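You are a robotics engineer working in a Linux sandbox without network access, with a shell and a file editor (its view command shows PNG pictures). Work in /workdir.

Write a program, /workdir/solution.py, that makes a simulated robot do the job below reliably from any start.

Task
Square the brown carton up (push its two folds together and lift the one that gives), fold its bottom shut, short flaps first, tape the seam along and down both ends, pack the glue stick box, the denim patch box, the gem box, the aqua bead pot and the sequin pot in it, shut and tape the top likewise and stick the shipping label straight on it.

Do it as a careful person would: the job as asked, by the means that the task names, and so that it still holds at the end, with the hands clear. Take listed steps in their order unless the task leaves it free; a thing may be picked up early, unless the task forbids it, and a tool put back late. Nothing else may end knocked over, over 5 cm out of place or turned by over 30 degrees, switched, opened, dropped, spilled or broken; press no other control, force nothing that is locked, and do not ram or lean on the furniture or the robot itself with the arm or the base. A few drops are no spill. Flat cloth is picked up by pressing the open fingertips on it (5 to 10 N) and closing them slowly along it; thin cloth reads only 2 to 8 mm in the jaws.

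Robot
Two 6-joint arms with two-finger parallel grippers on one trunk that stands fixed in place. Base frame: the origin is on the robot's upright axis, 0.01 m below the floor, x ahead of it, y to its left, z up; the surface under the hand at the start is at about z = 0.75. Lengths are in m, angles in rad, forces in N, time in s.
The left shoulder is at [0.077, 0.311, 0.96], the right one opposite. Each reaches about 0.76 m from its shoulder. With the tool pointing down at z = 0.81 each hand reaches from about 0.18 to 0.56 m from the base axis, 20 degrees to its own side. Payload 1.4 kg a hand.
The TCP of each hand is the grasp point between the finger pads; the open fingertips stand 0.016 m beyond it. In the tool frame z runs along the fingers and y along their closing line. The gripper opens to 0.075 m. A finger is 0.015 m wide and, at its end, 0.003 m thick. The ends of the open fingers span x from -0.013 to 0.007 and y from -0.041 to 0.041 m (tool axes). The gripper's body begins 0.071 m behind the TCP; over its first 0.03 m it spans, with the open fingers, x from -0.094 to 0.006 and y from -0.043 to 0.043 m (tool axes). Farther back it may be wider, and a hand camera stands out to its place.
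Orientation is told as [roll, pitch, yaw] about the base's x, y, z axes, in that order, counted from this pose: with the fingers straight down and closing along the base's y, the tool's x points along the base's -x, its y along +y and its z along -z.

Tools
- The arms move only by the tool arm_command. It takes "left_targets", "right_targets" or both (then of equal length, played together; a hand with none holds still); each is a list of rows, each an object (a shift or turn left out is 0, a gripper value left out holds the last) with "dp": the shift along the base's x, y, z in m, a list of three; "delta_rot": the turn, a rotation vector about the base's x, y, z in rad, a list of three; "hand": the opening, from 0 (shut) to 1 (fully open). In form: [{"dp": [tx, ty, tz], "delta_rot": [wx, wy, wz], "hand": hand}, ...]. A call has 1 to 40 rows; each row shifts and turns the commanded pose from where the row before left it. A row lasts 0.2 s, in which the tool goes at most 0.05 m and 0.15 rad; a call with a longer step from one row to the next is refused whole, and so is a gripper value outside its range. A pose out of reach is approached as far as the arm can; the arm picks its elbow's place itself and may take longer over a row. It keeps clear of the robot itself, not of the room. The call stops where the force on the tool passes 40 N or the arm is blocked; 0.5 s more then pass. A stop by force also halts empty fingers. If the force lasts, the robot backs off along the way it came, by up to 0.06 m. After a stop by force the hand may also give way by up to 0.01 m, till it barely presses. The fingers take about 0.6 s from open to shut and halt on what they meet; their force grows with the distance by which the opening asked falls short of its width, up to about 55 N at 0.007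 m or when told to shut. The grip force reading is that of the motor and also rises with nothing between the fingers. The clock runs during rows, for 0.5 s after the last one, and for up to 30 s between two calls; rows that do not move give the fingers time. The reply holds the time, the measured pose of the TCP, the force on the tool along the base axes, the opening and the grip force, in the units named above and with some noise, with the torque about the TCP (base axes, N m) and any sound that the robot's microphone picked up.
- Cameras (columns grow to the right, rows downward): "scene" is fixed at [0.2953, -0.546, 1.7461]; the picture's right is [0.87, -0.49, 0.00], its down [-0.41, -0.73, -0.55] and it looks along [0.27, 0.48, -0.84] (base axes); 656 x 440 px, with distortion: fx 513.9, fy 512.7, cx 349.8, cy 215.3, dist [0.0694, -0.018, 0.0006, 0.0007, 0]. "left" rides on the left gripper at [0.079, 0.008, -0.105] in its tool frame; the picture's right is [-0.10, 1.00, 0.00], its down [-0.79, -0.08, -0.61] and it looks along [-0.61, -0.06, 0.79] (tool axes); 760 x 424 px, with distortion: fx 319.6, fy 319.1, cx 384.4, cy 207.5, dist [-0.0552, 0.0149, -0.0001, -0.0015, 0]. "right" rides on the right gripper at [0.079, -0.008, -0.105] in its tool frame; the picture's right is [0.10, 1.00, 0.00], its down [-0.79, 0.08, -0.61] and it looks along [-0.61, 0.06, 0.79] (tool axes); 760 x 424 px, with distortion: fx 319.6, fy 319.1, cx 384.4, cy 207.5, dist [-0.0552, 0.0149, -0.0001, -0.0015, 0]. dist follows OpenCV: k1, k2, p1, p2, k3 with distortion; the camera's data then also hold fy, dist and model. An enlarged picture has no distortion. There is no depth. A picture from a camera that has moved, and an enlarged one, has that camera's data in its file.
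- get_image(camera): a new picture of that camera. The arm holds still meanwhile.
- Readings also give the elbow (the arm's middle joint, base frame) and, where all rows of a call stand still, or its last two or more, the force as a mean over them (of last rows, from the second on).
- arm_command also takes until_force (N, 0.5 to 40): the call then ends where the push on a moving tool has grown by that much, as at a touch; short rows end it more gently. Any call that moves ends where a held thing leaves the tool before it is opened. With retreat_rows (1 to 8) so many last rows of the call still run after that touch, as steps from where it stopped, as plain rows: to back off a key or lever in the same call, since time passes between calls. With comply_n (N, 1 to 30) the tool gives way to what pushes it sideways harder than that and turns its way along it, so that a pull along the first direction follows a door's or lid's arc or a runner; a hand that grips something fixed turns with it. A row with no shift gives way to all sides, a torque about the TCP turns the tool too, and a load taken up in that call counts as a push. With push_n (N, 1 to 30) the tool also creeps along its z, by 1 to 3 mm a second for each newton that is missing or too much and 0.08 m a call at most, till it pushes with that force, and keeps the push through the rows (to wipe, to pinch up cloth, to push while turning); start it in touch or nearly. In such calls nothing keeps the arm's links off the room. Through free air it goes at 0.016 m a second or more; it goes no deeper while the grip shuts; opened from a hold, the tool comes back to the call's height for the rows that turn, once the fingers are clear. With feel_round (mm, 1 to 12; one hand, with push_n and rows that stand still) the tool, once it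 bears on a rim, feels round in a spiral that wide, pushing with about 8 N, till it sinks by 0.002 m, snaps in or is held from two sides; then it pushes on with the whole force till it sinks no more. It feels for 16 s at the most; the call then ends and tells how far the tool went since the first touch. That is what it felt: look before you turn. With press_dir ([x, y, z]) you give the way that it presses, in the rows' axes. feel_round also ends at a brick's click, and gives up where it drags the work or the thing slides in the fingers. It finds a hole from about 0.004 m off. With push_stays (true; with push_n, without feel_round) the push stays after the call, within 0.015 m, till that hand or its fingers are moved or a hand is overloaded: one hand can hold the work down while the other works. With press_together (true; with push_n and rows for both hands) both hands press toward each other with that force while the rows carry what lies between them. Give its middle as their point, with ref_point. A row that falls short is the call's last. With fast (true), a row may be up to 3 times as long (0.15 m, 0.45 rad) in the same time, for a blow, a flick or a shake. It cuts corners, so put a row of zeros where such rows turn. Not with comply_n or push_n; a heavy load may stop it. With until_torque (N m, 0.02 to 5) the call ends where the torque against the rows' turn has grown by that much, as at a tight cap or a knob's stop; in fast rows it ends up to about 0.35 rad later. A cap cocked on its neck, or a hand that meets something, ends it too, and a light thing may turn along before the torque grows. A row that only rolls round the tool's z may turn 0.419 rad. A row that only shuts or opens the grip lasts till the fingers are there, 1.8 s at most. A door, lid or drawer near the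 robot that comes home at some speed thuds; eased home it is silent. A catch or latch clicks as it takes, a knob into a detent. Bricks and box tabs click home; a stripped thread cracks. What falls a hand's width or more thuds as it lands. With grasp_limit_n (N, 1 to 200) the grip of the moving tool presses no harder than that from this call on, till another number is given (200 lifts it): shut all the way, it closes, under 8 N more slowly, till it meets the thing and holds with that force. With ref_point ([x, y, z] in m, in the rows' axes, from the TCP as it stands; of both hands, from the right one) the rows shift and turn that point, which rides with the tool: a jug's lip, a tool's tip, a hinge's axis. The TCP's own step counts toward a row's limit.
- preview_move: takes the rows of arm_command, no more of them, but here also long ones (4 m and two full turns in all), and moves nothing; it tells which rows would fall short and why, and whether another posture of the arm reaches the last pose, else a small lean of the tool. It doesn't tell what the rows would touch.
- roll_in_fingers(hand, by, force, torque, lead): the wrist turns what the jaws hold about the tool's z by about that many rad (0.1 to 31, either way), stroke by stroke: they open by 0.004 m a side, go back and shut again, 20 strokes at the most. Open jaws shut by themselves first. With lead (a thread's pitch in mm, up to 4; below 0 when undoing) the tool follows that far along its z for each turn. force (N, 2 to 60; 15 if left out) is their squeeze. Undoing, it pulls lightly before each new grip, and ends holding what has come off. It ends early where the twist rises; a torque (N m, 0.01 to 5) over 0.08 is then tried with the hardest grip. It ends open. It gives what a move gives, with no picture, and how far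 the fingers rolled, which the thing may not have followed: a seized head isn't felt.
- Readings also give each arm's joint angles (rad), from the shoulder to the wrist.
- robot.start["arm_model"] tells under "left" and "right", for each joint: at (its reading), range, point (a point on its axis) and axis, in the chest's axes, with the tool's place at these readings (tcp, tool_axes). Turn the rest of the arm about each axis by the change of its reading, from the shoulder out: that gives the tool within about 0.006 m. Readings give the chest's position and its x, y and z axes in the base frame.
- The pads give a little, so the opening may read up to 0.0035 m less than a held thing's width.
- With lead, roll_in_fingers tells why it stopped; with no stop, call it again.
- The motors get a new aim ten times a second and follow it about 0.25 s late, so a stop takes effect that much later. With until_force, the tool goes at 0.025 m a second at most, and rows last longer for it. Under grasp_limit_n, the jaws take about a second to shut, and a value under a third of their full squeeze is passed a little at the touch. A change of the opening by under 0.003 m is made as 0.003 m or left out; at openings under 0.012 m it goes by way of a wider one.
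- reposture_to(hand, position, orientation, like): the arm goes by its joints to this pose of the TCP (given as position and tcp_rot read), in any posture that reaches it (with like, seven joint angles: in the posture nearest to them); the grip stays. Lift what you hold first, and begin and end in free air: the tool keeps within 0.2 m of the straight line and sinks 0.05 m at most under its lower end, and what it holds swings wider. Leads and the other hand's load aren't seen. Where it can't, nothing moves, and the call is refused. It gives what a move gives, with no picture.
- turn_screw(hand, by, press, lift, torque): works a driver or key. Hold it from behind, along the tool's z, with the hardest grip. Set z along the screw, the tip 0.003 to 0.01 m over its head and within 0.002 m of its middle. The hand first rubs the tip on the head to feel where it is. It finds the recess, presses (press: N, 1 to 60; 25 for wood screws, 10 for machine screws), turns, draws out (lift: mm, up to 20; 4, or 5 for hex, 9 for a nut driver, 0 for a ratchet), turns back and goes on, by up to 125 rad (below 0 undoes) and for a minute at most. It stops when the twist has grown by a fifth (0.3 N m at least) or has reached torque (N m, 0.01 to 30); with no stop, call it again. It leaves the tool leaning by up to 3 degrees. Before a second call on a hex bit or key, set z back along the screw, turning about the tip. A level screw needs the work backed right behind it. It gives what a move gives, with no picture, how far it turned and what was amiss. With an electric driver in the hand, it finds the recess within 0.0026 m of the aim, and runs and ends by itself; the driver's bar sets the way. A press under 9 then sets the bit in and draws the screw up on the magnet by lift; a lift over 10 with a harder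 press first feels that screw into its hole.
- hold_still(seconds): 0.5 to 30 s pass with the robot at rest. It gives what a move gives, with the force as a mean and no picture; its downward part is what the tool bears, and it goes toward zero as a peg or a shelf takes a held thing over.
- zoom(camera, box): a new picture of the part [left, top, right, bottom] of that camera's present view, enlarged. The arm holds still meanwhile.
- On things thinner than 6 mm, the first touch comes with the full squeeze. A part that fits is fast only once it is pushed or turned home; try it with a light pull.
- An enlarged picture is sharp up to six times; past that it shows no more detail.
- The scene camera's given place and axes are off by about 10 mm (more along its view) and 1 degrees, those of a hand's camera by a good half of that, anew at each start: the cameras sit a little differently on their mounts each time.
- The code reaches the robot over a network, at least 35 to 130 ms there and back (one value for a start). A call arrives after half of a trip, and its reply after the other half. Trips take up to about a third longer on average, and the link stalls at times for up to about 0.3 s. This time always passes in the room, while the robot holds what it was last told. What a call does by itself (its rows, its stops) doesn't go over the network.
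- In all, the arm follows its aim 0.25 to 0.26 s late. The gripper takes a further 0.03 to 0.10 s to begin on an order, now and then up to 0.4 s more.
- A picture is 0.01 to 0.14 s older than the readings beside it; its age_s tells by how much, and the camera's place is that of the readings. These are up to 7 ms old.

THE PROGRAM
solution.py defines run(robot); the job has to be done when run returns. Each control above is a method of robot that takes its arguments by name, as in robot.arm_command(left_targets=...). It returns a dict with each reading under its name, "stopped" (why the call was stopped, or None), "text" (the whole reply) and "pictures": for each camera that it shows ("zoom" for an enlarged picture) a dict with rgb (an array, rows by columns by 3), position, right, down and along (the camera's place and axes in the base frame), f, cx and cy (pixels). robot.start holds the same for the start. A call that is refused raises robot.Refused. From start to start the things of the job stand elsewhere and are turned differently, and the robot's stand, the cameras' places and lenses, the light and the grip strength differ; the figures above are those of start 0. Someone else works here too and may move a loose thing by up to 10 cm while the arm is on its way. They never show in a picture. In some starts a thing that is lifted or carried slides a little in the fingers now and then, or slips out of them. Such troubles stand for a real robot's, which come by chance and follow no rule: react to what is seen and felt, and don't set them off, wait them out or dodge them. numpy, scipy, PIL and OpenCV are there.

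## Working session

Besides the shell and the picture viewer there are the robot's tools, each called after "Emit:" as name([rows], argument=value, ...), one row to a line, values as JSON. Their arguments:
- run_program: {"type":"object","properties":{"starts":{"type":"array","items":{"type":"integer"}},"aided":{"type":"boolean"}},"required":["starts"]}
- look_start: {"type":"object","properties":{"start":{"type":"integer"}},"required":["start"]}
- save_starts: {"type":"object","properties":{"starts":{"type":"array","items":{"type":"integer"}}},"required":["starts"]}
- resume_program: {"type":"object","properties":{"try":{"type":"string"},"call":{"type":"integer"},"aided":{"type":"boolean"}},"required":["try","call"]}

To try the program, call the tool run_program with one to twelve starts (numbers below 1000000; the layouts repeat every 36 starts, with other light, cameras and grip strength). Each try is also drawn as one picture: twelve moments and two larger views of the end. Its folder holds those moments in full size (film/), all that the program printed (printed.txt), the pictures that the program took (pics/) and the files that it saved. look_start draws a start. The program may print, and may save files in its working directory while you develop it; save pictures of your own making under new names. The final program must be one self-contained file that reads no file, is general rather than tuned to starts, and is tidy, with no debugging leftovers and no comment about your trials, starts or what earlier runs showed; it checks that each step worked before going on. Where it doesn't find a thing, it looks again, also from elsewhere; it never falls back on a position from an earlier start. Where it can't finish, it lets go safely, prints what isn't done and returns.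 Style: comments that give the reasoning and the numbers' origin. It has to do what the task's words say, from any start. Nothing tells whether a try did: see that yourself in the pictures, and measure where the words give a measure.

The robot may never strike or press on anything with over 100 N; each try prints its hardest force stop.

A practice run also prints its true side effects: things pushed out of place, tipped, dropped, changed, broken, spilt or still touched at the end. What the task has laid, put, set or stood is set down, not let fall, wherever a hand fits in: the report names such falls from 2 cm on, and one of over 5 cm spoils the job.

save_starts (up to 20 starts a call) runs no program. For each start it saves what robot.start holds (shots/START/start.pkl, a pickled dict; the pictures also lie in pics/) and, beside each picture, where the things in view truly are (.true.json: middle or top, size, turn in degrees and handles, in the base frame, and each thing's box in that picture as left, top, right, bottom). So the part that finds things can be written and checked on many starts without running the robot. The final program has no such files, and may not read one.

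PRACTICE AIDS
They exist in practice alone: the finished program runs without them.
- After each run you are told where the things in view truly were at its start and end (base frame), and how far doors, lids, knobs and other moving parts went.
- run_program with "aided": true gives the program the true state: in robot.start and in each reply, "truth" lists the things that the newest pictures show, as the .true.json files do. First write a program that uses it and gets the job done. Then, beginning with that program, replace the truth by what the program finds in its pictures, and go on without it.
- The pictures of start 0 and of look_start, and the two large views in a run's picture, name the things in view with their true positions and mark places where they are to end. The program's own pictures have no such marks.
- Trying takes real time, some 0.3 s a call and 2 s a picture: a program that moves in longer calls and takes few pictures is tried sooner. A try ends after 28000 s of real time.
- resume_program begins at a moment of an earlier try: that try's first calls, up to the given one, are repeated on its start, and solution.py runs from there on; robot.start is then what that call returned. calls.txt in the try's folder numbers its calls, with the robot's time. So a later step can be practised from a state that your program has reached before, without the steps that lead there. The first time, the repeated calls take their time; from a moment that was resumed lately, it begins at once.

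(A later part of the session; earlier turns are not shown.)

Emit:
run_program(starts=[100,101,103,104,106,112,113,117,119,125,130,131], aided=true)

```text
start 100: the program ran to its end; ended at 1902 s after 947 calls; force stops 0; side effects: none; picture: runs/073_start100/film.png
truly, at the start (base frame, m): brown carton middle [0.493, 0.022, 0.747], turned -91.0 degrees; glue stick box middle [0.617, 0.331, 0.766], turned -80.0 degrees; brown carton inside top [0.449, 0.023, 0.834], turned -91.0 degrees; denim patch box middle [0.538, 0.317, 0.765], turned -80.0 degrees; gem box middle [0.458, 0.303, 0.767], turned -80.0 degrees; aqua bead pot middle [0.373, 0.334, 0.773], turned -80.0 degrees; sequin pot middle [0.389, 0.245, 0.773], turned -80.0 degrees; shipping label middle [0.673, -0.267, 0.821], turned -87.0 degrees; brown carton back bottom flap middle [0.396, -0.145, 0.757], turned to 0.0 degrees (shut 90.0, open 0.0); brown carton front bottom flap middle [0.4, 0.024, 0.747], turned to 0.0 degrees (shut 90.0, open 0.0); brown carton left bottom flap middle [0.404, 0.059, 0.754], turned to 0.0 degrees (shut 90.0, open 0.0); brown carton back wall middle [0.49, -0.147, 0.757], turned to 178.0 degrees (shut 90.0, open 0.0); brown carton left wall middle [0.494, 0.057, 0.754], turned to 2.0 degrees (shut 90.0, open 0.0); brown carton back top flap middle [0.583, -0.15, 0.757], turned to 0.0 degrees (shut 90.0, open 0.0); brown carton front top flap middle [0.587, 0.02, 0.747], turned to 0.0 degrees (shut 90.0, open 0.0); brown carton left top flap middle [0.584, 0.056, 0.754], turned to 0.0 degrees (shut 90.0, open 0.0)
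truly, at the end (base frame, m): brown carton middle [0.49, -0.012, 0.798], turned -41.0 degrees; shipping label middle [0.442, -0.025, 0.851], turned -131.0 degrees; red tape gun middle [0.452, -0.377, 0.775], turned 6.0 degrees; order board middle [0.499, 0.31, 0.75], turned -80.0 degrees; brown carton back wall middle [0.377, -0.144, 0.798], turned to 90.7 degrees (shut 90.0, open 0.0); brown carton back top flap middle [0.405, -0.111, 0.849], turned to 90.1 degrees (shut 90.0, open 0.0); brown carton right top flap middle [0.492, -0.13, 0.845], turned to 89.8 degrees (shut 90.0, open 0.0)
truly, parts that move: brown carton back bottom flap turns from 90 (shut) to 0 (open) degrees: 0 at the start, -8.1 to 90.3 on the way, 90 at the end; brown carton front bottom flap turns from 90 (shut) to 0 (open) degrees: 0 at the start, -3.4 to 90.3 on the way, 90 at the end; brown carton left bottom flap turns from 90 (shut) to 0 (open) degrees: 0 at the start, -2.3 to 151 on the way, 89.7 at the end; brown carton back wall turns from 90 (shut) to 0 (open) degrees: 178 at the start, 45.5 to 178 on the way, 90.7 at the end; brown carton left wall turns from 90 (shut) to 0 (open) degrees: 2 at the start, 2 to 134.5 on the way, 89.3 at the end; brown carton back top flap turns from 90 (shut) to 0 (open) degrees: 0 at the start, -0.2 to 90.3 on the way, 90.1 at the end; brown carton front top flap turns from 90 (shut) to 0 (open) degrees: 0 at the start, -8.7 to 90.3 on the way, 90.1 at the end; brown carton left top flap turns from 90 (shut) to 0 (open) degrees: 0 at the start, -53.9 to 141.4 on the way, 89.8 at the end

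start 101: the program ran to its end; ended at 1996 s after 1024 calls; force stops 0; side effects: none; picture: runs/073_start101/film.png
truly, at the start (base frame, m): brown carton middle [0.506, 0.025, 0.733], turned -86.0 degrees; glue stick box middle [0.714, 0.309, 0.751], turned -85.0 degrees; brown carton inside top [0.461, 0.022, 0.819], turned -86.0 degrees; denim patch box middle [0.635, 0.301, 0.75], turned -85.0 degrees; gem box middle [0.553, 0.293, 0.752], turned -85.0 degrees; aqua bead pot middle [0.471, 0.331, 0.758], turned -85.0 degrees; sequin pot middle [0.48, 0.241, 0.758], turned -85.0 degrees; shipping label middle [0.715, -0.299, 0.806], turned -94.0 degrees; brown carton back bottom flap middle [0.425, -0.151, 0.743], turned to 0.0 degrees (shut 90.0, open 0.0); brown carton right bottom flap middle [0.431, -0.186, 0.736], turned to -0.0 degrees (shut 90.0, open 0.0); brown carton front bottom flap middle [0.412, 0.018, 0.733], turned to 0.0 degrees (shut 90.0, open 0.0); brown carton left bottom flap middle [0.413, 0.054, 0.74], turned to 0.0 degrees (shut 90.0, open 0.0); brown carton back wall middle [0.519, -0.144, 0.743], turned to 178.0 degrees (shut 90.0, open 0.0); brown carton right wall middle [0.521, -0.179, 0.736], turned to 2.0 degrees (shut 90.0, open 0.0); brown carton left wall middle [0.503, 0.06, 0.74], turned to 2.0 degrees (shut 90.0, open 0.0); brown carton back top flap middle [0.612, -0.137, 0.743], turned to 0.0 degrees (shut 90.0, open 0.0)
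truly, at the end (base frame, m): brown carton middle [0.504, 0.025, 0.783], turned -37.0 degrees; shipping label middle [0.456, 0.011, 0.836], turned -129.0 degrees; red tape gun middle [0.498, -0.427, 0.76], turned -13.0 degrees; brown carton back wall middle [0.401, -0.115, 0.783], turned to 90.7 degrees (shut 90.0, open 0.0); brown carton back top flap middle [0.427, -0.081, 0.834], turned to 90.1 degrees (shut 90.0, open 0.0)
truly, parts that move: brown carton back bottom flap turns from 90 (shut) to 0 (open) degrees: 0 at the start, -6.1 to 90 on the way, 90 at the end; brown carton right bottom flap turns from 90 (shut) to 0 (open) degrees: -0 at the start, -2.6 to 147 on the way, 89.7 at the end; brown carton front bottom flap turns from 90 (shut) to 0 (open) degrees: 0 at the start, -3.6 to 90.4 on the way, 90 at the end; brown carton left bottom flap turns from 90 (shut) to 0 (open) degrees: 0 at the start, -2.8 to 150.3 on the way, 89.7 at the end; brown carton back wall turns from 90 (shut) to 0 (open) degrees: 178 at the start, 45 to 178 on the way, 90.7 at the end; brown carton right wall turns from 90 (shut) to 0 (open) degrees: 2 at the start, 2 to 135 on the way, 89.3 at the end; brown carton left wall turns from 90 (shut) to 0 (open) degrees: 2 at the start, 2 to 135 on the way, 89.3 at the end; brown carton back top flap turns from 90 (shut) to 0 (open) degrees: 0 at the start, -2.5 to 90.3 on the way, 90.1 at the end

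start 103: the program ran to its end; ended at 2748 s after 1297 calls; force stops 0; side effects: none; picture: runs/073_start103/film.png
truly, at the start (base frame, m): brown carton middle [0.514, 0.099, 0.74], turned -104.0 degrees; glue stick box middle [0.44, 0.28, 0.758], turned 179.0 degrees; brown carton inside top [0.471, 0.11, 0.826], turned -104.0 degrees; denim patch box middle [0.441, 0.36, 0.757], turned 179.0 degrees; gem box middle [0.443, 0.442, 0.759], turned 179.0 degrees; aqua bead pot middle [0.489, 0.519, 0.765], turned 179.0 degrees; sequin pot middle [0.399, 0.521, 0.765], turned 179.0 degrees; shipping label middle [0.724, -0.162, 0.813], turned -88.0 degrees; brown carton back bottom flap middle [0.381, -0.042, 0.75], turned to 0.0 degrees (shut 90.0, open 0.0); brown carton right bottom flap middle [0.376, -0.077, 0.743], turned to -0.0 degrees (shut 90.0, open 0.0); brown carton front bottom flap middle [0.423, 0.123, 0.74], turned to 0.0 degrees (shut 90.0, open 0.0); brown carton back wall middle [0.472, -0.065, 0.75], turned to 178.0 degrees (shut 90.0, open 0.0); brown carton left bottom flap middle [0.436, 0.156, 0.747], turned to 0.0 degrees (shut 90.0, open 0.0); brown carton right wall middle [0.463, -0.1, 0.743], turned to 2.0 degrees (shut 90.0, open 0.0); brown carton left wall middle [0.523, 0.133, 0.747], turned to 2.0 degrees (shut 90.0, open 0.0); order board middle [0.442, 0.4, 0.742], turned 179.0 degrees
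truly, at the end (base frame, m): brown carton middle [0.543, 0.096, 0.79], turned -45.0 degrees; shipping label middle [0.425, 0.027, 0.843], turned -136.0 degrees; order board middle [0.442, 0.4, 0.742], turned 179.0 degrees; brown carton left wall middle [0.396, 0.122, 0.79], turned to 89.9 degrees (shut 90.0, open 0.0); red tape gun middle [0.582, -0.34, 0.767], turned 13.0 degrees; brown carton left top flap middle [0.426, 0.091, 0.837], turned to 89.9 degrees (shut 90.0, open 0.0)
truly, parts that move: brown carton back bottom flap turns from 90 (shut) to 0 (open) degrees: 0 at the start, -17.6 to 90.3 on the way, 90 at the end; brown carton right bottom flap turns from 90 (shut) to 0 (open) degrees: -0 at the start, -4.3 to 148.1 on the way, 89.7 at the end; brown carton front bottom flap turns from 90 (shut) to 0 (open) degrees: 0 at the start, -28.4 to 90.3 on the way, 90 at the end; brown carton back wall turns from 90 (shut) to 0 (open) degrees: 178 at the start, 45 to 178 on the way, 90.1 at the end; brown carton left bottom flap turns from 90 (shut) to 0 (open) degrees: 0 at the start, -4.3 to 142.1 on the way, 89.7 at the end; brown carton right wall turns from 90 (shut) to 0 (open) degrees: 2 at the start, 2 to 135 on the way, 89.9 at the end; brown carton left wall turns from 90 (shut) to 0 (open) degrees: 2 at the start, 2 to 135 on the way, 89.9 at the end; brown carton left top flap turns from 90 (shut) to 0 (open) degrees: 0 at the start, -53.3 to 141.3 on the way, 89.9 at the end

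start 104: the program ran to its end; ended at 2215 s after 1068 calls; force stops 0; side effects: none; picture: runs/073_start104/film.png
truly, at the start (base frame, m): brown carton middle [0.506, 0.097, 0.748], turned -71.0 degrees; glue stick box middle [0.652, 0.385, 0.766], turned -79.0 degrees; brown carton inside top [0.464, 0.083, 0.835], turned -71.0 degrees; denim patch box middle [0.573, 0.37, 0.765], turned -79.0 degrees; gem box middle [0.493, 0.355, 0.767], turned -79.0 degrees; aqua bead pot middle [0.408, 0.385, 0.773], turned -79.0 degrees; sequin pot middle [0.424, 0.297, 0.773], turned -79.0 degrees; shipping label middle [0.753, -0.201, 0.821], turned -99.0 degrees; brown carton front bottom flap middle [0.417, 0.067, 0.748], turned to 0.0 degrees (shut 90.0, open 0.0); brown carton left bottom flap middle [0.409, 0.102, 0.755], turned to 0.0 degrees (shut 90.0, open 0.0); brown carton back bottom flap middle [0.472, -0.094, 0.758], turned to 0.0 degrees (shut 90.0, open 0.0); brown carton left wall middle [0.495, 0.131, 0.755], turned to 2.0 degrees (shut 90.0, open 0.0); brown carton right bottom flap middle [0.487, -0.126, 0.751], turned to -0.0 degrees (shut 90.0, open 0.0); brown carton back wall middle [0.561, -0.063, 0.758], turned to 178.0 degrees (shut 90.0, open 0.0); brown carton right wall middle [0.572, -0.097, 0.751], turned to 2.0 degrees (shut 90.0, open 0.0); brown carton left top flap middle [0.58, 0.16, 0.755], turned to 0.0 degrees (shut 90.0, open 0.0)
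truly, at the end (base frame, m): brown carton middle [0.401, -0.105, 0.799], turned 144.0 degrees; shipping label middle [0.398, -0.049, 0.851], turned -126.0 degrees; order board middle [0.533, 0.363, 0.75], turned -80.0 degrees; red tape gun middle [0.533, -0.326, 0.775], turned -8.0 degrees
truly, parts that move: brown carton front bottom flap turns from 90 (shut) to 0 (open) degrees: 0 at the start, -1.9 to 90.3 on the way, 90 at the end; brown carton left bottom flap turns from 90 (shut) to 0 (open) degrees: 0 at the start, 0 to 143.6 on the way, 89.7 at the end; brown carton back bottom flap turns from 90 (shut) to 0 (open) degrees: 0 at the start, -9 to 90.3 on the way, 90 at the end; brown carton left wall turns from 90 (shut) to 0 (open) degrees: 2 at the start, 2 to 135 on the way, 89.2 at the end; brown carton right bottom flap turns from 90 (shut) to 0 (open) degrees: -0 at the start, -2.9 to 130.9 on the way, 89.7 at the end; brown carton back wall turns from 90 (shut) to 0 (open) degrees: 178 at the start, 45 to 178 on the way, 90.8 at the end; brown carton right wall turns from 90 (shut) to 0 (open) degrees: 2 at the start, 2 to 135 on the way, 89.2 at the end; brown carton left top flap turns from 90 (shut) to 0 (open) degrees: 0 at the start, -53.8 to 134.3 on the way, 89.9 at the end

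start 106: the program ran to its end; ended at 2131 s after 1048 calls; force stops 0; side effects: none; picture: runs/073_start106/film.png
truly, at the start (base frame, m): brown carton middle [0.528, 0.104, 0.749], turned -111.0 degrees; glue stick box middle [0.614, 0.37, 0.767], turned -87.0 degrees; brown carton inside top [0.487, 0.12, 0.836], turned -111.0 degrees; denim patch box middle [0.535, 0.366, 0.766], turned -87.0 degrees; gem box middle [0.453, 0.362, 0.768], turned -87.0 degrees; aqua bead pot middle [0.372, 0.403, 0.774], turned -87.0 degrees; sequin pot middle [0.377, 0.313, 0.774], turned -87.0 degrees; shipping label middle [0.739, -0.211, 0.823], turned -74.0 degrees; brown carton back bottom flap middle [0.38, -0.021, 0.759], turned to 0.0 degrees (shut 90.0, open 0.0); brown carton right bottom flap middle [0.371, -0.055, 0.752], turned to -0.0 degrees (shut 90.0, open 0.0); brown carton back wall middle [0.467, -0.055, 0.759], turned to 178.0 degrees (shut 90.0, open 0.0); brown carton front bottom flap middle [0.441, 0.137, 0.749], turned to 0.0 degrees (shut 90.0, open 0.0); brown carton left bottom flap middle [0.457, 0.169, 0.756], turned to 0.0 degrees (shut 90.0, open 0.0); brown carton back top flap middle [0.555, -0.088, 0.759], turned to 0.0 degrees (shut 90.0, open 0.0); brown carton left wall middle [0.541, 0.137, 0.756], turned to 2.0 degrees (shut 90.0, open 0.0); brown carton front top flap middle [0.616, 0.07, 0.749], turned to 0.0 degrees (shut 90.0, open 0.0)
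truly, at the end (base frame, m): brown carton middle [0.503, 0.018, 0.8], turned -38.0 degrees; shipping label middle [0.398, -0.065, 0.852], turned -128.0 degrees; order board middle [0.495, 0.364, 0.751], turned -87.0 degrees; red tape gun middle [0.524, -0.313, 0.776], turned -1.0 degrees; brown carton back wall middle [0.398, -0.121, 0.8], turned to 90.7 degrees (shut 90.0, open 0.0); brown carton back top flap middle [0.425, -0.087, 0.85], turned to 90.2 degrees (shut 90.0, open 0.0)
truly, parts that move: brown carton back bottom flap turns from 90 (shut) to 0 (open) degrees: 0 at the start, -7.5 to 90.3 on the way, 90 at the end; brown carton right bottom flap turns from 90 (shut) to 0 (open) degrees: -0 at the start, -3 to 152.8 on the way, 89.7 at the end; brown carton back wall turns from 90 (shut) to 0 (open) degrees: 178 at the start, 45.9 to 178 on the way, 90.7 at the end; brown carton front bottom flap turns from 90 (shut) to 0 (open) degrees: 0 at the start, -2.4 to 90.4 on the way, 90 at the end; brown carton left bottom flap turns from 90 (shut) to 0 (open) degrees: 0 at the start, -6.5 to 145 on the way, 89.7 at the end; brown carton back top flap turns from 90 (shut) to 0 (open) degrees: 0 at the start, -0.6 to 90.3 on the way, 90.2 at the end; brown carton left wall turns from 90 (shut) to 0 (open) degrees: 2 at the start, 2 to 134.1 on the way, 89.3 at the end; brown carton front top flap turns from 90 (shut) to 0 (open) degrees: 0 at the start, -6.1 to 90.3 on the way, 89.6 at the end

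start 112: the program ran to its end; ended at 2176 s after 1031 calls; force stops 0; side effects: none; picture: runs/073_start112/film.png
truly, at the start (base frame, m): brown carton middle [0.529, -0.127, 0.74], turned -90.0 degrees; glue stick box middle [0.679, 0.164, 0.759], turned -87.0 degrees; brown carton inside top [0.485, -0.127, 0.827], turned -90.0 degrees; denim patch box middle [0.599, 0.159, 0.758], turned -87.0 degrees; gem box middle [0.518, 0.155, 0.76], turned -87.0 degrees; aqua bead pot middle [0.437, 0.195, 0.766], turned -87.0 degrees; sequin pot middle [0.442, 0.105, 0.766], turned -87.0 degrees; shipping label middle [0.76, -0.427, 0.814], turned -99.0 degrees; brown carton back bottom flap middle [0.436, -0.297, 0.75], turned to 0.0 degrees (shut 90.0, open 0.0); brown carton front bottom flap middle [0.436, -0.127, 0.74], turned to 0.0 degrees (shut 90.0, open 0.0); brown carton left bottom flap middle [0.439, -0.092, 0.747], turned to 0.0 degrees (shut 90.0, open 0.0); brown carton right bottom flap middle [0.44, -0.332, 0.743], turned to -0.0 degrees (shut 90.0, open 0.0); brown carton back wall middle [0.53, -0.297, 0.75], turned to 178.0 degrees (shut 90.0, open 0.0); brown carton left wall middle [0.529, -0.092, 0.747], turned to 2.0 degrees (shut 90.0, open 0.0); brown carton right wall middle [0.53, -0.332, 0.743], turned to 2.0 degrees (shut 90.0, open 0.0); brown carton back top flap middle [0.624, -0.296, 0.75], turned to 0.0 degrees (shut 90.0, open 0.0)
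truly, at the end (base frame, m): brown carton middle [0.45, -0.129, 0.792], turned 113.0 degrees; gem box middle [0.517, 0.155, 0.76], turned -87.0 degrees; aqua bead pot middle [0.437, 0.196, 0.766], turned -87.0 degrees; sequin pot middle [0.44, 0.112, 0.766], turned -89.0 degrees; shipping label middle [0.76, -0.427, 0.814], turned -99.0 degrees; red tape gun middle [0.41, -0.562, 0.768], turned 29.0 degrees; brown carton front top flap middle [0.451, -0.129, 0.886], turned to 1.4 degrees (shut 90.0, open 0.0); brown carton left top flap middle [0.575, -0.199, 0.881], turned to 9.7 degrees (shut 90.0, open 0.0)
truly, parts that move: brown carton back bottom flap turns from 90 (shut) to 0 (open) degrees: 0 at the start, -9.4 to 90.3 on the way, 90 at the end; brown carton front bottom flap turns from 90 (shut) to 0 (open) degrees: 0 at the start, -2.1 to 90.3 on the way, 89.8 at the end; brown carton left bottom flap turns from 90 (shut) to 0 (open) degrees: 0 at the start, 0 to 148.3 on the way, 89.7 at the end; brown carton right bottom flap turns from 90 (shut) to 0 (open) degrees: -0 at the start, -3 to 140.5 on the way, 89.7 at the end; brown carton back wall turns from 90 (shut) to 0 (open) degrees: 178 at the start, 45 to 178 on the way, 91.1 at the end; brown carton left wall turns from 90 (shut) to 0 (open) degrees: 2 at the start, 2 to 135 on the way, 88.9 at the end; brown carton right wall turns from 90 (shut) to 0 (open) degrees: 2 at the start, 2 to 135 on the way, 88.9 at the end; brown carton back top flap turns from 90 (shut) to 0 (open) degrees: 0 at the start, -1.8 to 6.1 on the way, -1.3 at the end

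start 113: the program ran to its end; ended at 1881 s after 947 calls; force stops 0; side effects: none; picture: runs/073_start113/film.png
truly, at the start (base frame, m): brown carton middle [0.493, 0.067, 0.735], turned -82.0 degrees; glue stick box middle [0.588, 0.39, 0.753], turned -75.0 degrees; brown carton inside top [0.448, 0.061, 0.822], turned -82.0 degrees; denim patch box middle [0.511, 0.369, 0.752], turned -75.0 degrees; gem box middle [0.432, 0.348, 0.754], turned -75.0 degrees; aqua bead pot middle [0.345, 0.371, 0.76], turned -75.0 degrees; sequin pot middle [0.368, 0.284, 0.76], turned -75.0 degrees; shipping label middle [0.741, -0.204, 0.808], turned -98.0 degrees; brown carton back bottom flap middle [0.423, -0.114, 0.745], turned to 0.0 degrees (shut 90.0, open 0.0); brown carton front bottom flap middle [0.4, 0.054, 0.735], turned to 0.0 degrees (shut 90.0, open 0.0); brown carton left bottom flap middle [0.399, 0.089, 0.742], turned to 0.0 degrees (shut 90.0, open 0.0); brown carton right bottom flap middle [0.432, -0.149, 0.738], turned to -0.0 degrees (shut 90.0, open 0.0); brown carton back wall middle [0.516, -0.102, 0.745], turned to 178.0 degrees (shut 90.0, open 0.0); brown carton left wall middle [0.488, 0.101, 0.742], turned to 2.0 degrees (shut 90.0, open 0.0); brown carton right wall middle [0.521, -0.137, 0.738], turned to 2.0 degrees (shut 90.0, open 0.0); brown carton back top flap middle [0.609, -0.089, 0.745], turned to 0.0 degrees (shut 90.0, open 0.0)
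truly, at the end (base frame, m): brown carton middle [0.391, -0.155, 0.785], turned 139.0 degrees; shipping label middle [0.447, -0.033, 0.838], turned -131.0 degrees; order board middle [0.473, 0.359, 0.737], turned -75.0 degrees; red tape gun middle [0.515, -0.338, 0.762], turned 8.0 degrees; brown carton front top flap middle [0.419, -0.122, 0.836], turned to 90.1 degrees (shut 90.0, open 0.0); brown carton left top flap middle [0.51, -0.141, 0.832], turned to 90.0 degrees (shut 90.0, open 0.0)
truly, parts that move: brown carton back bottom flap turns from 90 (shut) to 0 (open) degrees: 0 at the start, -9 to 90.3 on the way, 90 at the end; brown carton front bottom flap turns from 90 (shut) to 0 (open) degrees: 0 at the start, -0.3 to 90.3 on the way, 90 at the end; brown carton left bottom flap turns from 90 (shut) to 0 (open) degrees: 0 at the start, 0 to 146.1 on the way, 89.7 at the end; brown carton right bottom flap turns from 90 (shut) to 0 (open) degrees: -0 at the start, -4.6 to 135.8 on the way, 89.7 at the end; brown carton back wall turns from 90 (shut) to 0 (open) degrees: 178 at the start, 45 to 178 on the way, 88.6 at the end; brown carton left wall turns from 90 (shut) to 0 (open) degrees: 2 at the start, 2 to 135 on the way, 91.4 at the end; brown carton right wall turns from 90 (shut) to 0 (open) degrees: 2 at the start, 2 to 135 on the way, 91.4 at the end; brown carton back top flap turns from 90 (shut) to 0 (open) degrees: 0 at the start, -4.7 to 90.3 on the way, 90.3 at the end

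start 117: the program ran to its end; ended at 2263 s after 1094 calls; force stops 0; side effects: none; picture: runs/073_start117/film.png
truly, at the start (base frame, m): brown carton middle [0.42, 0.048, 0.741], turned -110.0 degrees; glue stick box middle [0.445, 0.298, 0.759], turned 94.0 degrees; brown carton inside top [0.379, 0.063, 0.828], turned -110.0 degrees; denim patch box middle [0.525, 0.303, 0.758], turned 94.0 degrees; gem box middle [0.607, 0.308, 0.76], turned 94.0 degrees; aqua bead pot middle [0.688, 0.268, 0.766], turned 94.0 degrees; sequin pot middle [0.682, 0.358, 0.766], turned 94.0 degrees; shipping label middle [0.556, -0.303, 0.815], turned -103.0 degrees; red tape gun middle [0.319, -0.373, 0.768], turned -7.0 degrees; brown carton left bottom flap middle [0.348, 0.112, 0.748], turned to 0.0 degrees (shut 90.0, open 0.0); brown carton front bottom flap middle [0.332, 0.08, 0.741], turned to 0.0 degrees (shut 90.0, open 0.0); brown carton left wall middle [0.433, 0.081, 0.748], turned to 2.0 degrees (shut 90.0, open 0.0); brown carton right wall middle [0.349, -0.145, 0.744], turned to 2.0 degrees (shut 90.0, open 0.0); brown carton right top flap middle [0.434, -0.176, 0.744], turned to -0.0 degrees (shut 90.0, open 0.0); order board middle [0.565, 0.305, 0.743], turned 94.0 degrees; label feeder middle [0.582, -0.309, 0.777], turned -103.0 degrees
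truly, at the end (base frame, m): brown carton middle [0.36, 0.037, 0.792], turned 94.0 degrees; shipping label middle [0.404, 0.005, 0.844], turned 3.0 degrees; red tape gun middle [0.317, -0.374, 0.768], turned -7.0 degrees; brown carton right wall middle [0.437, 0.165, 0.792], turned to 90.4 degrees (shut 90.0, open 0.0); brown carton right top flap middle [0.44, 0.121, 0.839], turned to 89.9 degrees (shut 90.0, open 0.0); label feeder middle [0.582, -0.309, 0.777], turned -103.0 degrees; yellow backdrop cloth middle [0.529, -0.687, 0.766], its own corners [[0.477, -0.577, 0.74], [0.536, -0.644, 0.74], [0.584, -0.747, 0.768], [0.574, -0.638, 0.757]], 18% lying open; order board middle [0.565, 0.305, 0.743], turned 94.0 degrees; denim shorts middle [0.623, 0.531, 0.773], its own corners (two of the hem, then the upper outer ends) [[0.608, 0.487, 0.741], [0.738, 0.482, 0.741], [0.748, 0.586, 0.745], [0.603, 0.627, 0.742]], the middle of its top edge [0.701, 0.543, 0.741], 18% lying open
truly, parts that move: brown carton left bottom flap turns from 90 (shut) to 0 (open) degrees: 0 at the start, 0 to 147.3 on the way, 89.7 at the end; brown carton front bottom flap turns from 90 (shut) to 0 (open) degrees: 0 at the start, -2.5 to 90.3 on the way, 90 at the end; brown carton left wall turns from 90 (shut) to 0 (open) degrees: 2 at the start, 2 to 134.1 on the way, 90.4 at the end; brown carton right wall turns from 90 (shut) to 0 (open) degrees: 2 at the start, 2 to 134.1 on the way, 90.4 at the end; brown carton right top flap turns from 90 (shut) to 0 (open) degrees: -0 at the start, -53.3 to 141.3 on the way, 89.9 at the end; brown carton right bottom flap turns from 90 (shut) to 0 (open) degrees: -0 at the start, -0.1 to 135.7 on the way, 89.7 at the end; brown carton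 back wall turns from 90 (shut) to 0 (open) degrees: 178 at the start, 45.9 to 178 on the way, 89.6 at the end; brown carton back top flap turns from 90 (shut) to 0 (open) degrees: 0 at the start, -7 to 90.3 on the way, 89.8 at the end

start 119: the program ran to its end; ended at 2484 s after 1194 calls; force stops 0; side effects: none; picture: runs/073_start119/film.png
truly, at the start (base frame, m): brown carton middle [0.372, 0.126, 0.738], turned -84.0 degrees; glue stick box middle [0.218, 0.349, 0.756], turned 96.0 degrees; brown carton inside top [0.328, 0.121, 0.824], turned -84.0 degrees; denim patch box middle [0.297, 0.358, 0.755], turned 96.0 degrees; gem box middle [0.379, 0.367, 0.757], turned 96.0 degrees; aqua bead pot middle [0.461, 0.331, 0.763], turned 96.0 degrees; sequin pot middle [0.451, 0.421, 0.763], turned 96.0 degrees; shipping label middle [0.61, -0.197, 0.811], turned -84.0 degrees; order board middle [0.337, 0.362, 0.74], turned 96.0 degrees; brown carton back bottom flap middle [0.296, -0.053, 0.748], turned to 0.0 degrees (shut 90.0, open 0.0); brown carton back wall middle [0.39, -0.043, 0.748], turned to 178.0 degrees (shut 90.0, open 0.0); brown carton front bottom flap middle [0.279, 0.116, 0.738], turned to 0.0 degrees (shut 90.0, open 0.0); brown carton left bottom flap middle [0.279, 0.152, 0.745], turned to 0.0 degrees (shut 90.0, open 0.0); brown carton left wall middle [0.369, 0.161, 0.745], turned to 2.0 degrees (shut 90.0, open 0.0); brown carton back top flap middle [0.483, -0.034, 0.748], turned to 0.0 degrees (shut 90.0, open 0.0); brown carton left top flap middle [0.458, 0.17, 0.745], turned to 0.0 degrees (shut 90.0, open 0.0)
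truly, at the end (base frame, m): brown carton middle [0.536, 0.094, 0.788], turned -46.0 degrees; shipping label middle [0.442, 0.004, 0.841], turned -134.0 degrees; order board middle [0.337, 0.362, 0.74], turned 96.0 degrees; red tape gun middle [0.393, -0.286, 0.765], turned 7.0 degrees; denim shorts middle [0.49, 0.639, 0.769], its own corners (two of the hem, then the upper outer ends) [[0.484, 0.593, 0.737], [0.612, 0.615, 0.737], [0.6, 0.719, 0.742], [0.45, 0.729, 0.738]], the middle of its top edge [0.563, 0.667, 0.737], 18% lying open; brown carton left wall middle [0.389, 0.122, 0.788], turned to 89.3 degrees (shut 90.0, open 0.0); brown carton left top flap middle [0.419, 0.091, 0.835], turned to 89.9 degrees (shut 90.0, open 0.0)
truly, parts that move: brown carton back bottom flap turns from 90 (shut) to 0 (open) degrees: 0 at the start, -2.3 to 90.3 on the way, 90 at the end; brown carton back wall turns from 90 (shut) to 0 (open) degrees: 178 at the start, 45 to 178 on the way, 90.7 at the end; brown carton front bottom flap turns from 90 (shut) to 0 (open) degrees: 0 at the start, -2.2 to 90.3 on the way, 90 at the end; brown carton left bottom flap turns from 90 (shut) to 0 (open) degrees: 0 at the start, 0 to 143.9 on the way, 89.7 at the end; brown carton left wall turns from 90 (shut) to 0 (open) degrees: 2 at the start, 2 to 135 on the way, 89.3 at the end; brown carton back top flap turns from 90 (shut) to 0 (open) degrees: 0 at the start, -1 to 90.3 on the way, 90.1 at the end; brown carton left top flap turns from 90 (shut) to 0 (open) degrees: 0 at the start, -53.3 to 141.4 on the way, 89.9 at the end; brown carton front top flap turns from 90 (shut) to 0 (open) degrees: 0 at the start, -4.8 to 90.3 on the way, 89.8 at the end

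start 125: the program ran to its end; ended at 2060 s after 995 calls; force stops 0; side effects: none; picture: runs/073_start125/film.png
truly, at the start (base frame, m): brown carton middle [0.475, 0.101, 0.748], turned -80.0 degrees; glue stick box middle [0.552, 0.352, 0.766], turned -98.0 degrees; brown carton inside top [0.431, 0.093, 0.834], turned -80.0 degrees; denim patch box middle [0.473, 0.363, 0.765], turned -98.0 degrees; gem box middle [0.391, 0.374, 0.767], turned -98.0 degrees; aqua bead pot middle [0.32, 0.43, 0.773], turned -98.0 degrees; sequin pot middle [0.308, 0.341, 0.773], turned -98.0 degrees; shipping label middle [0.672, -0.239, 0.821], turned -84.0 degrees; brown carton front bottom flap middle [0.382, 0.084, 0.748], turned to 0.0 degrees (shut 90.0, open 0.0); brown carton left bottom flap middle [0.38, 0.119, 0.754], turned to 0.0 degrees (shut 90.0, open 0.0); brown carton back bottom flap middle [0.413, -0.083, 0.757], turned to 0.0 degrees (shut 90.0, open 0.0); brown carton right bottom flap middle [0.423, -0.117, 0.751], turned to -0.0 degrees (shut 90.0, open 0.0); brown carton left wall middle [0.468, 0.135, 0.754], turned to 2.0 degrees (shut 90.0, open 0.0); brown carton back wall middle [0.505, -0.067, 0.757], turned to 178.0 degrees (shut 90.0, open 0.0); brown carton right wall middle [0.511, -0.101, 0.751], turned to 2.0 degrees (shut 90.0, open 0.0); brown carton left top flap middle [0.557, 0.151, 0.754], turned to 0.0 degrees (shut 90.0, open 0.0)
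truly, at the end (base frame, m): brown carton middle [0.374, -0.173, 0.798], turned 133.0 degrees; shipping label middle [0.45, -0.062, 0.851], turned -138.0 degrees; order board middle [0.433, 0.369, 0.75], turned -98.0 degrees; red tape gun middle [0.469, -0.309, 0.775], turned 1.0 degrees; brown carton front top flap middle [0.405, -0.144, 0.849], turned to 90.1 degrees (shut 90.0, open 0.0); brown carton left top flap middle [0.493, -0.172, 0.845], turned to 90.0 degrees (shut 90.0, open 0.0); brown carton left wall middle [0.522, -0.204, 0.798], turned to 91.3 degrees (shut 90.0, open 0.0); brown carton front bottom flap middle [0.405, -0.144, 0.748], turned to 90.0 degrees (shut 90.0, open 0.0); brown carton right top flap middle [0.384, -0.059, 0.845], turned to 90.0 degrees (shut 90.0, open 0.0)
truly, parts that move: brown carton front bottom flap turns from 90 (shut) to 0 (open) degrees: 0 at the start, -1.8 to 90.3 on the way, 90 at the end; brown carton left bottom flap turns from 90 (shut) to 0 (open) degrees: 0 at the start, -1.9 to 146.1 on the way, 89.7 at the end; brown carton back bottom flap turns from 90 (shut) to 0 (open) degrees: 0 at the start, -7.3 to 90.4 on the way, 90 at the end; brown carton right bottom flap turns from 90 (shut) to 0 (open) degrees: -0 at the start, -3.2 to 153.8 on the way, 89.7 at the end; brown carton left wall turns from 90 (shut) to 0 (open) degrees: 2 at the start, 2 to 135 on the way, 91.3 at the end; brown carton back wall turns from 90 (shut) to 0 (open) degrees: 178 at the start, 45 to 178 on the way, 88.7 at the end; brown carton right wall turns from 90 (shut) to 0 (open) degrees: 2 at the start, 2 to 135 on the way, 91.3 at the end; brown carton left top flap turns from 90 (shut) to 0 (open) degrees: 0 at the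 start, -52.4 to 132.9 on the way, 90 at the end

start 130: the program ran to its end; ended at 1991 s after 982 calls; force stops 0; side effects: none; picture: runs/073_start130/film.png
truly, at the start (base frame, m): brown carton middle [0.445, 0.067, 0.746], turned -88.0 degrees; glue stick box middle [0.582, 0.352, 0.764], turned -90.0 degrees; brown carton inside top [0.401, 0.065, 0.833], turned -88.0 degrees; denim patch box middle [0.502, 0.352, 0.763], turned -90.0 degrees; gem box middle [0.42, 0.351, 0.765], turned -90.0 degrees; aqua bead pot middle [0.342, 0.396, 0.771], turned -90.0 degrees; sequin pot middle [0.343, 0.306, 0.771], turned -90.0 degrees; shipping label middle [0.676, -0.252, 0.819], turned -88.0 degrees; brown carton back bottom flap middle [0.358, -0.106, 0.756], turned to 0.0 degrees (shut 90.0, open 0.0); brown carton front bottom flap middle [0.351, 0.063, 0.746], turned to 0.0 degrees (shut 90.0, open 0.0); brown carton left bottom flap middle [0.354, 0.099, 0.753], turned to 0.0 degrees (shut 90.0, open 0.0); brown carton back wall middle [0.452, -0.103, 0.756], turned to 178.0 degrees (shut 90.0, open 0.0); brown carton left wall middle [0.444, 0.102, 0.753], turned to 2.0 degrees (shut 90.0, open 0.0); brown carton back top flap middle [0.545, -0.099, 0.756], turned to 0.0 degrees (shut 90.0, open 0.0); brown carton front top flap middle [0.539, 0.07, 0.746], turned to 0.0 degrees (shut 90.0, open 0.0); brown carton left top flap middle [0.534, 0.105, 0.753], turned to 0.0 degrees (shut 90.0, open 0.0)
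truly, at the end (base frame, m): brown carton middle [0.39, -0.12, 0.797], turned 142.0 degrees; shipping label middle [0.446, 0.009, 0.85], turned -128.0 degrees; red tape gun middle [0.45, -0.35, 0.773], turned 4.0 degrees; order board middle [0.462, 0.351, 0.748], turned -90.0 degrees; brown carton front top flap middle [0.417, -0.086, 0.847], turned to 90.1 degrees (shut 90.0, open 0.0)
truly, parts that move: brown carton back bottom flap turns from 90 (shut) to 0 (open) degrees: 0 at the start, -7.8 to 90.4 on the way, 90 at the end; brown carton front bottom flap turns from 90 (shut) to 0 (open) degrees: 0 at the start, -2.3 to 90.3 on the way, 90 at the end; brown carton left bottom flap turns from 90 (shut) to 0 (open) degrees: 0 at the start, -0.4 to 150.4 on the way, 89.7 at the end; brown carton back wall turns from 90 (shut) to 0 (open) degrees: 178 at the start, 45 to 178 on the way, 90.7 at the end; brown carton left wall turns from 90 (shut) to 0 (open) degrees: 2 at the start, 2 to 135 on the way, 89.3 at the end; brown carton back top flap turns from 90 (shut) to 0 (open) degrees: 0 at the start, -6 to 90.3 on the way, 89.4 at the end; brown carton front top flap turns from 90 (shut) to 0 (open) degrees: 0 at the start, -0.8 to 90.3 on the way, 90.1 at the end; brown carton left top flap turns from 90 (shut) to 0 (open) degrees: 0 at the start, -53.4 to 134.7 on the way, 89.8 at the end

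start 131: the program ran to its end; ended at 1617 s after 889 calls; force stops 0; side effects: none; picture: runs/073_start131/film.png
truly, at the start (base frame, m): brown carton middle [0.507, 0.169, 0.744], turned -90.0 degrees; glue stick box middle [0.706, 0.442, 0.762], turned -94.0 degrees; brown carton inside top [0.462, 0.169, 0.831], turned -90.0 degrees; denim patch box middle [0.626, 0.448, 0.761], turned -94.0 degrees; gem box middle [0.544, 0.454, 0.763], turned -94.0 degrees; aqua bead pot middle [0.47, 0.504, 0.769], turned -94.0 degrees; sequin pot middle [0.463, 0.414, 0.769], turned -94.0 degrees; shipping label middle [0.758, -0.11, 0.818], turned -85.0 degrees; brown carton back bottom flap middle [0.412, -0.001, 0.754], turned to 0.0 degrees (shut 90.0, open 0.0); brown carton right bottom flap middle [0.416, -0.036, 0.747], turned to -0.0 degrees (shut 90.0, open 0.0); brown carton front bottom flap middle [0.413, 0.169, 0.744], turned to 0.0 degrees (shut 90.0, open 0.0); brown carton left bottom flap middle [0.417, 0.204, 0.751], turned to 0.0 degrees (shut 90.0, open 0.0); brown carton back wall middle [0.506, -0.001, 0.754], turned to 178.0 degrees (shut 90.0, open 0.0); brown carton right wall middle [0.506, -0.037, 0.747], turned to 2.0 degrees (shut 90.0, open 0.0); brown carton left wall middle [0.507, 0.204, 0.751], turned to 2.0 degrees (shut 90.0, open 0.0); order board middle [0.586, 0.451, 0.746], turned -94.0 degrees
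truly, at the end (base frame, m): brown carton middle [0.383, -0.091, 0.879], turned -43.0 degrees; glue stick box middle [0.706, 0.442, 0.762], turned -94.0 degrees; brown carton inside top [0.443, -0.028, 0.924], turned -43.0 degrees; denim patch box middle [0.626, 0.448, 0.761], turned -94.0 degrees; gem box middle [0.544, 0.454, 0.763], turned -94.0 degrees; aqua bead pot middle [0.47, 0.504, 0.769], turned -94.0 degrees; sequin pot middle [0.463, 0.414, 0.769], turned -94.0 degrees; shipping label middle [0.758, -0.11, 0.818], turned -85.0 degrees; red tape gun middle [0.538, -0.572, 0.771], turned 82.0 degrees; order board middle [0.586, 0.451, 0.746], turned -94.0 degrees; brown carton front bottom flap middle [0.413, -0.059, 0.93], turned to 90.0 degrees (shut 90.0, open 0.0); brown carton left wall middle [0.354, 0.056, 0.879], turned to 89.9 degrees (shut 90.0, open 0.0)
truly, parts that move: brown carton back bottom flap turns from 90 (shut) to 0 (open) degrees: 0 at the start, -6.7 to 90.3 on the way, 90 at the end; brown carton right bottom flap turns from 90 (shut) to 0 (open) degrees: -0 at the start, -2 to 148.8 on the way, 90 at the end; brown carton front bottom flap turns from 90 (shut) to 0 (open) degrees: 0 at the start, -1.7 to 90.3 on the way, 90 at the end; brown carton left bottom flap turns from 90 (shut) to 0 (open) degrees: 0 at the start, -2.6 to 137.3 on the way, 89.7 at the end; brown carton back wall turns from 90 (shut) to 0 (open) degrees: 178 at the start, 45 to 178 on the way, 90.1 at the end; brown carton right wall turns from 90 (shut) to 0 (open) degrees: 2 at the start, 2 to 135 on the way, 89.9 at the end; brown carton left wall turns from 90 (shut) to 0 (open) degrees: 2 at the start, 2 to 135 on the way, 89.9 at the end; brown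 carton back top flap turns from 90 (shut) to 0 (open) degrees: 0 at the start, -0.9 to 2.7 on the way, 1.3 at the end
```

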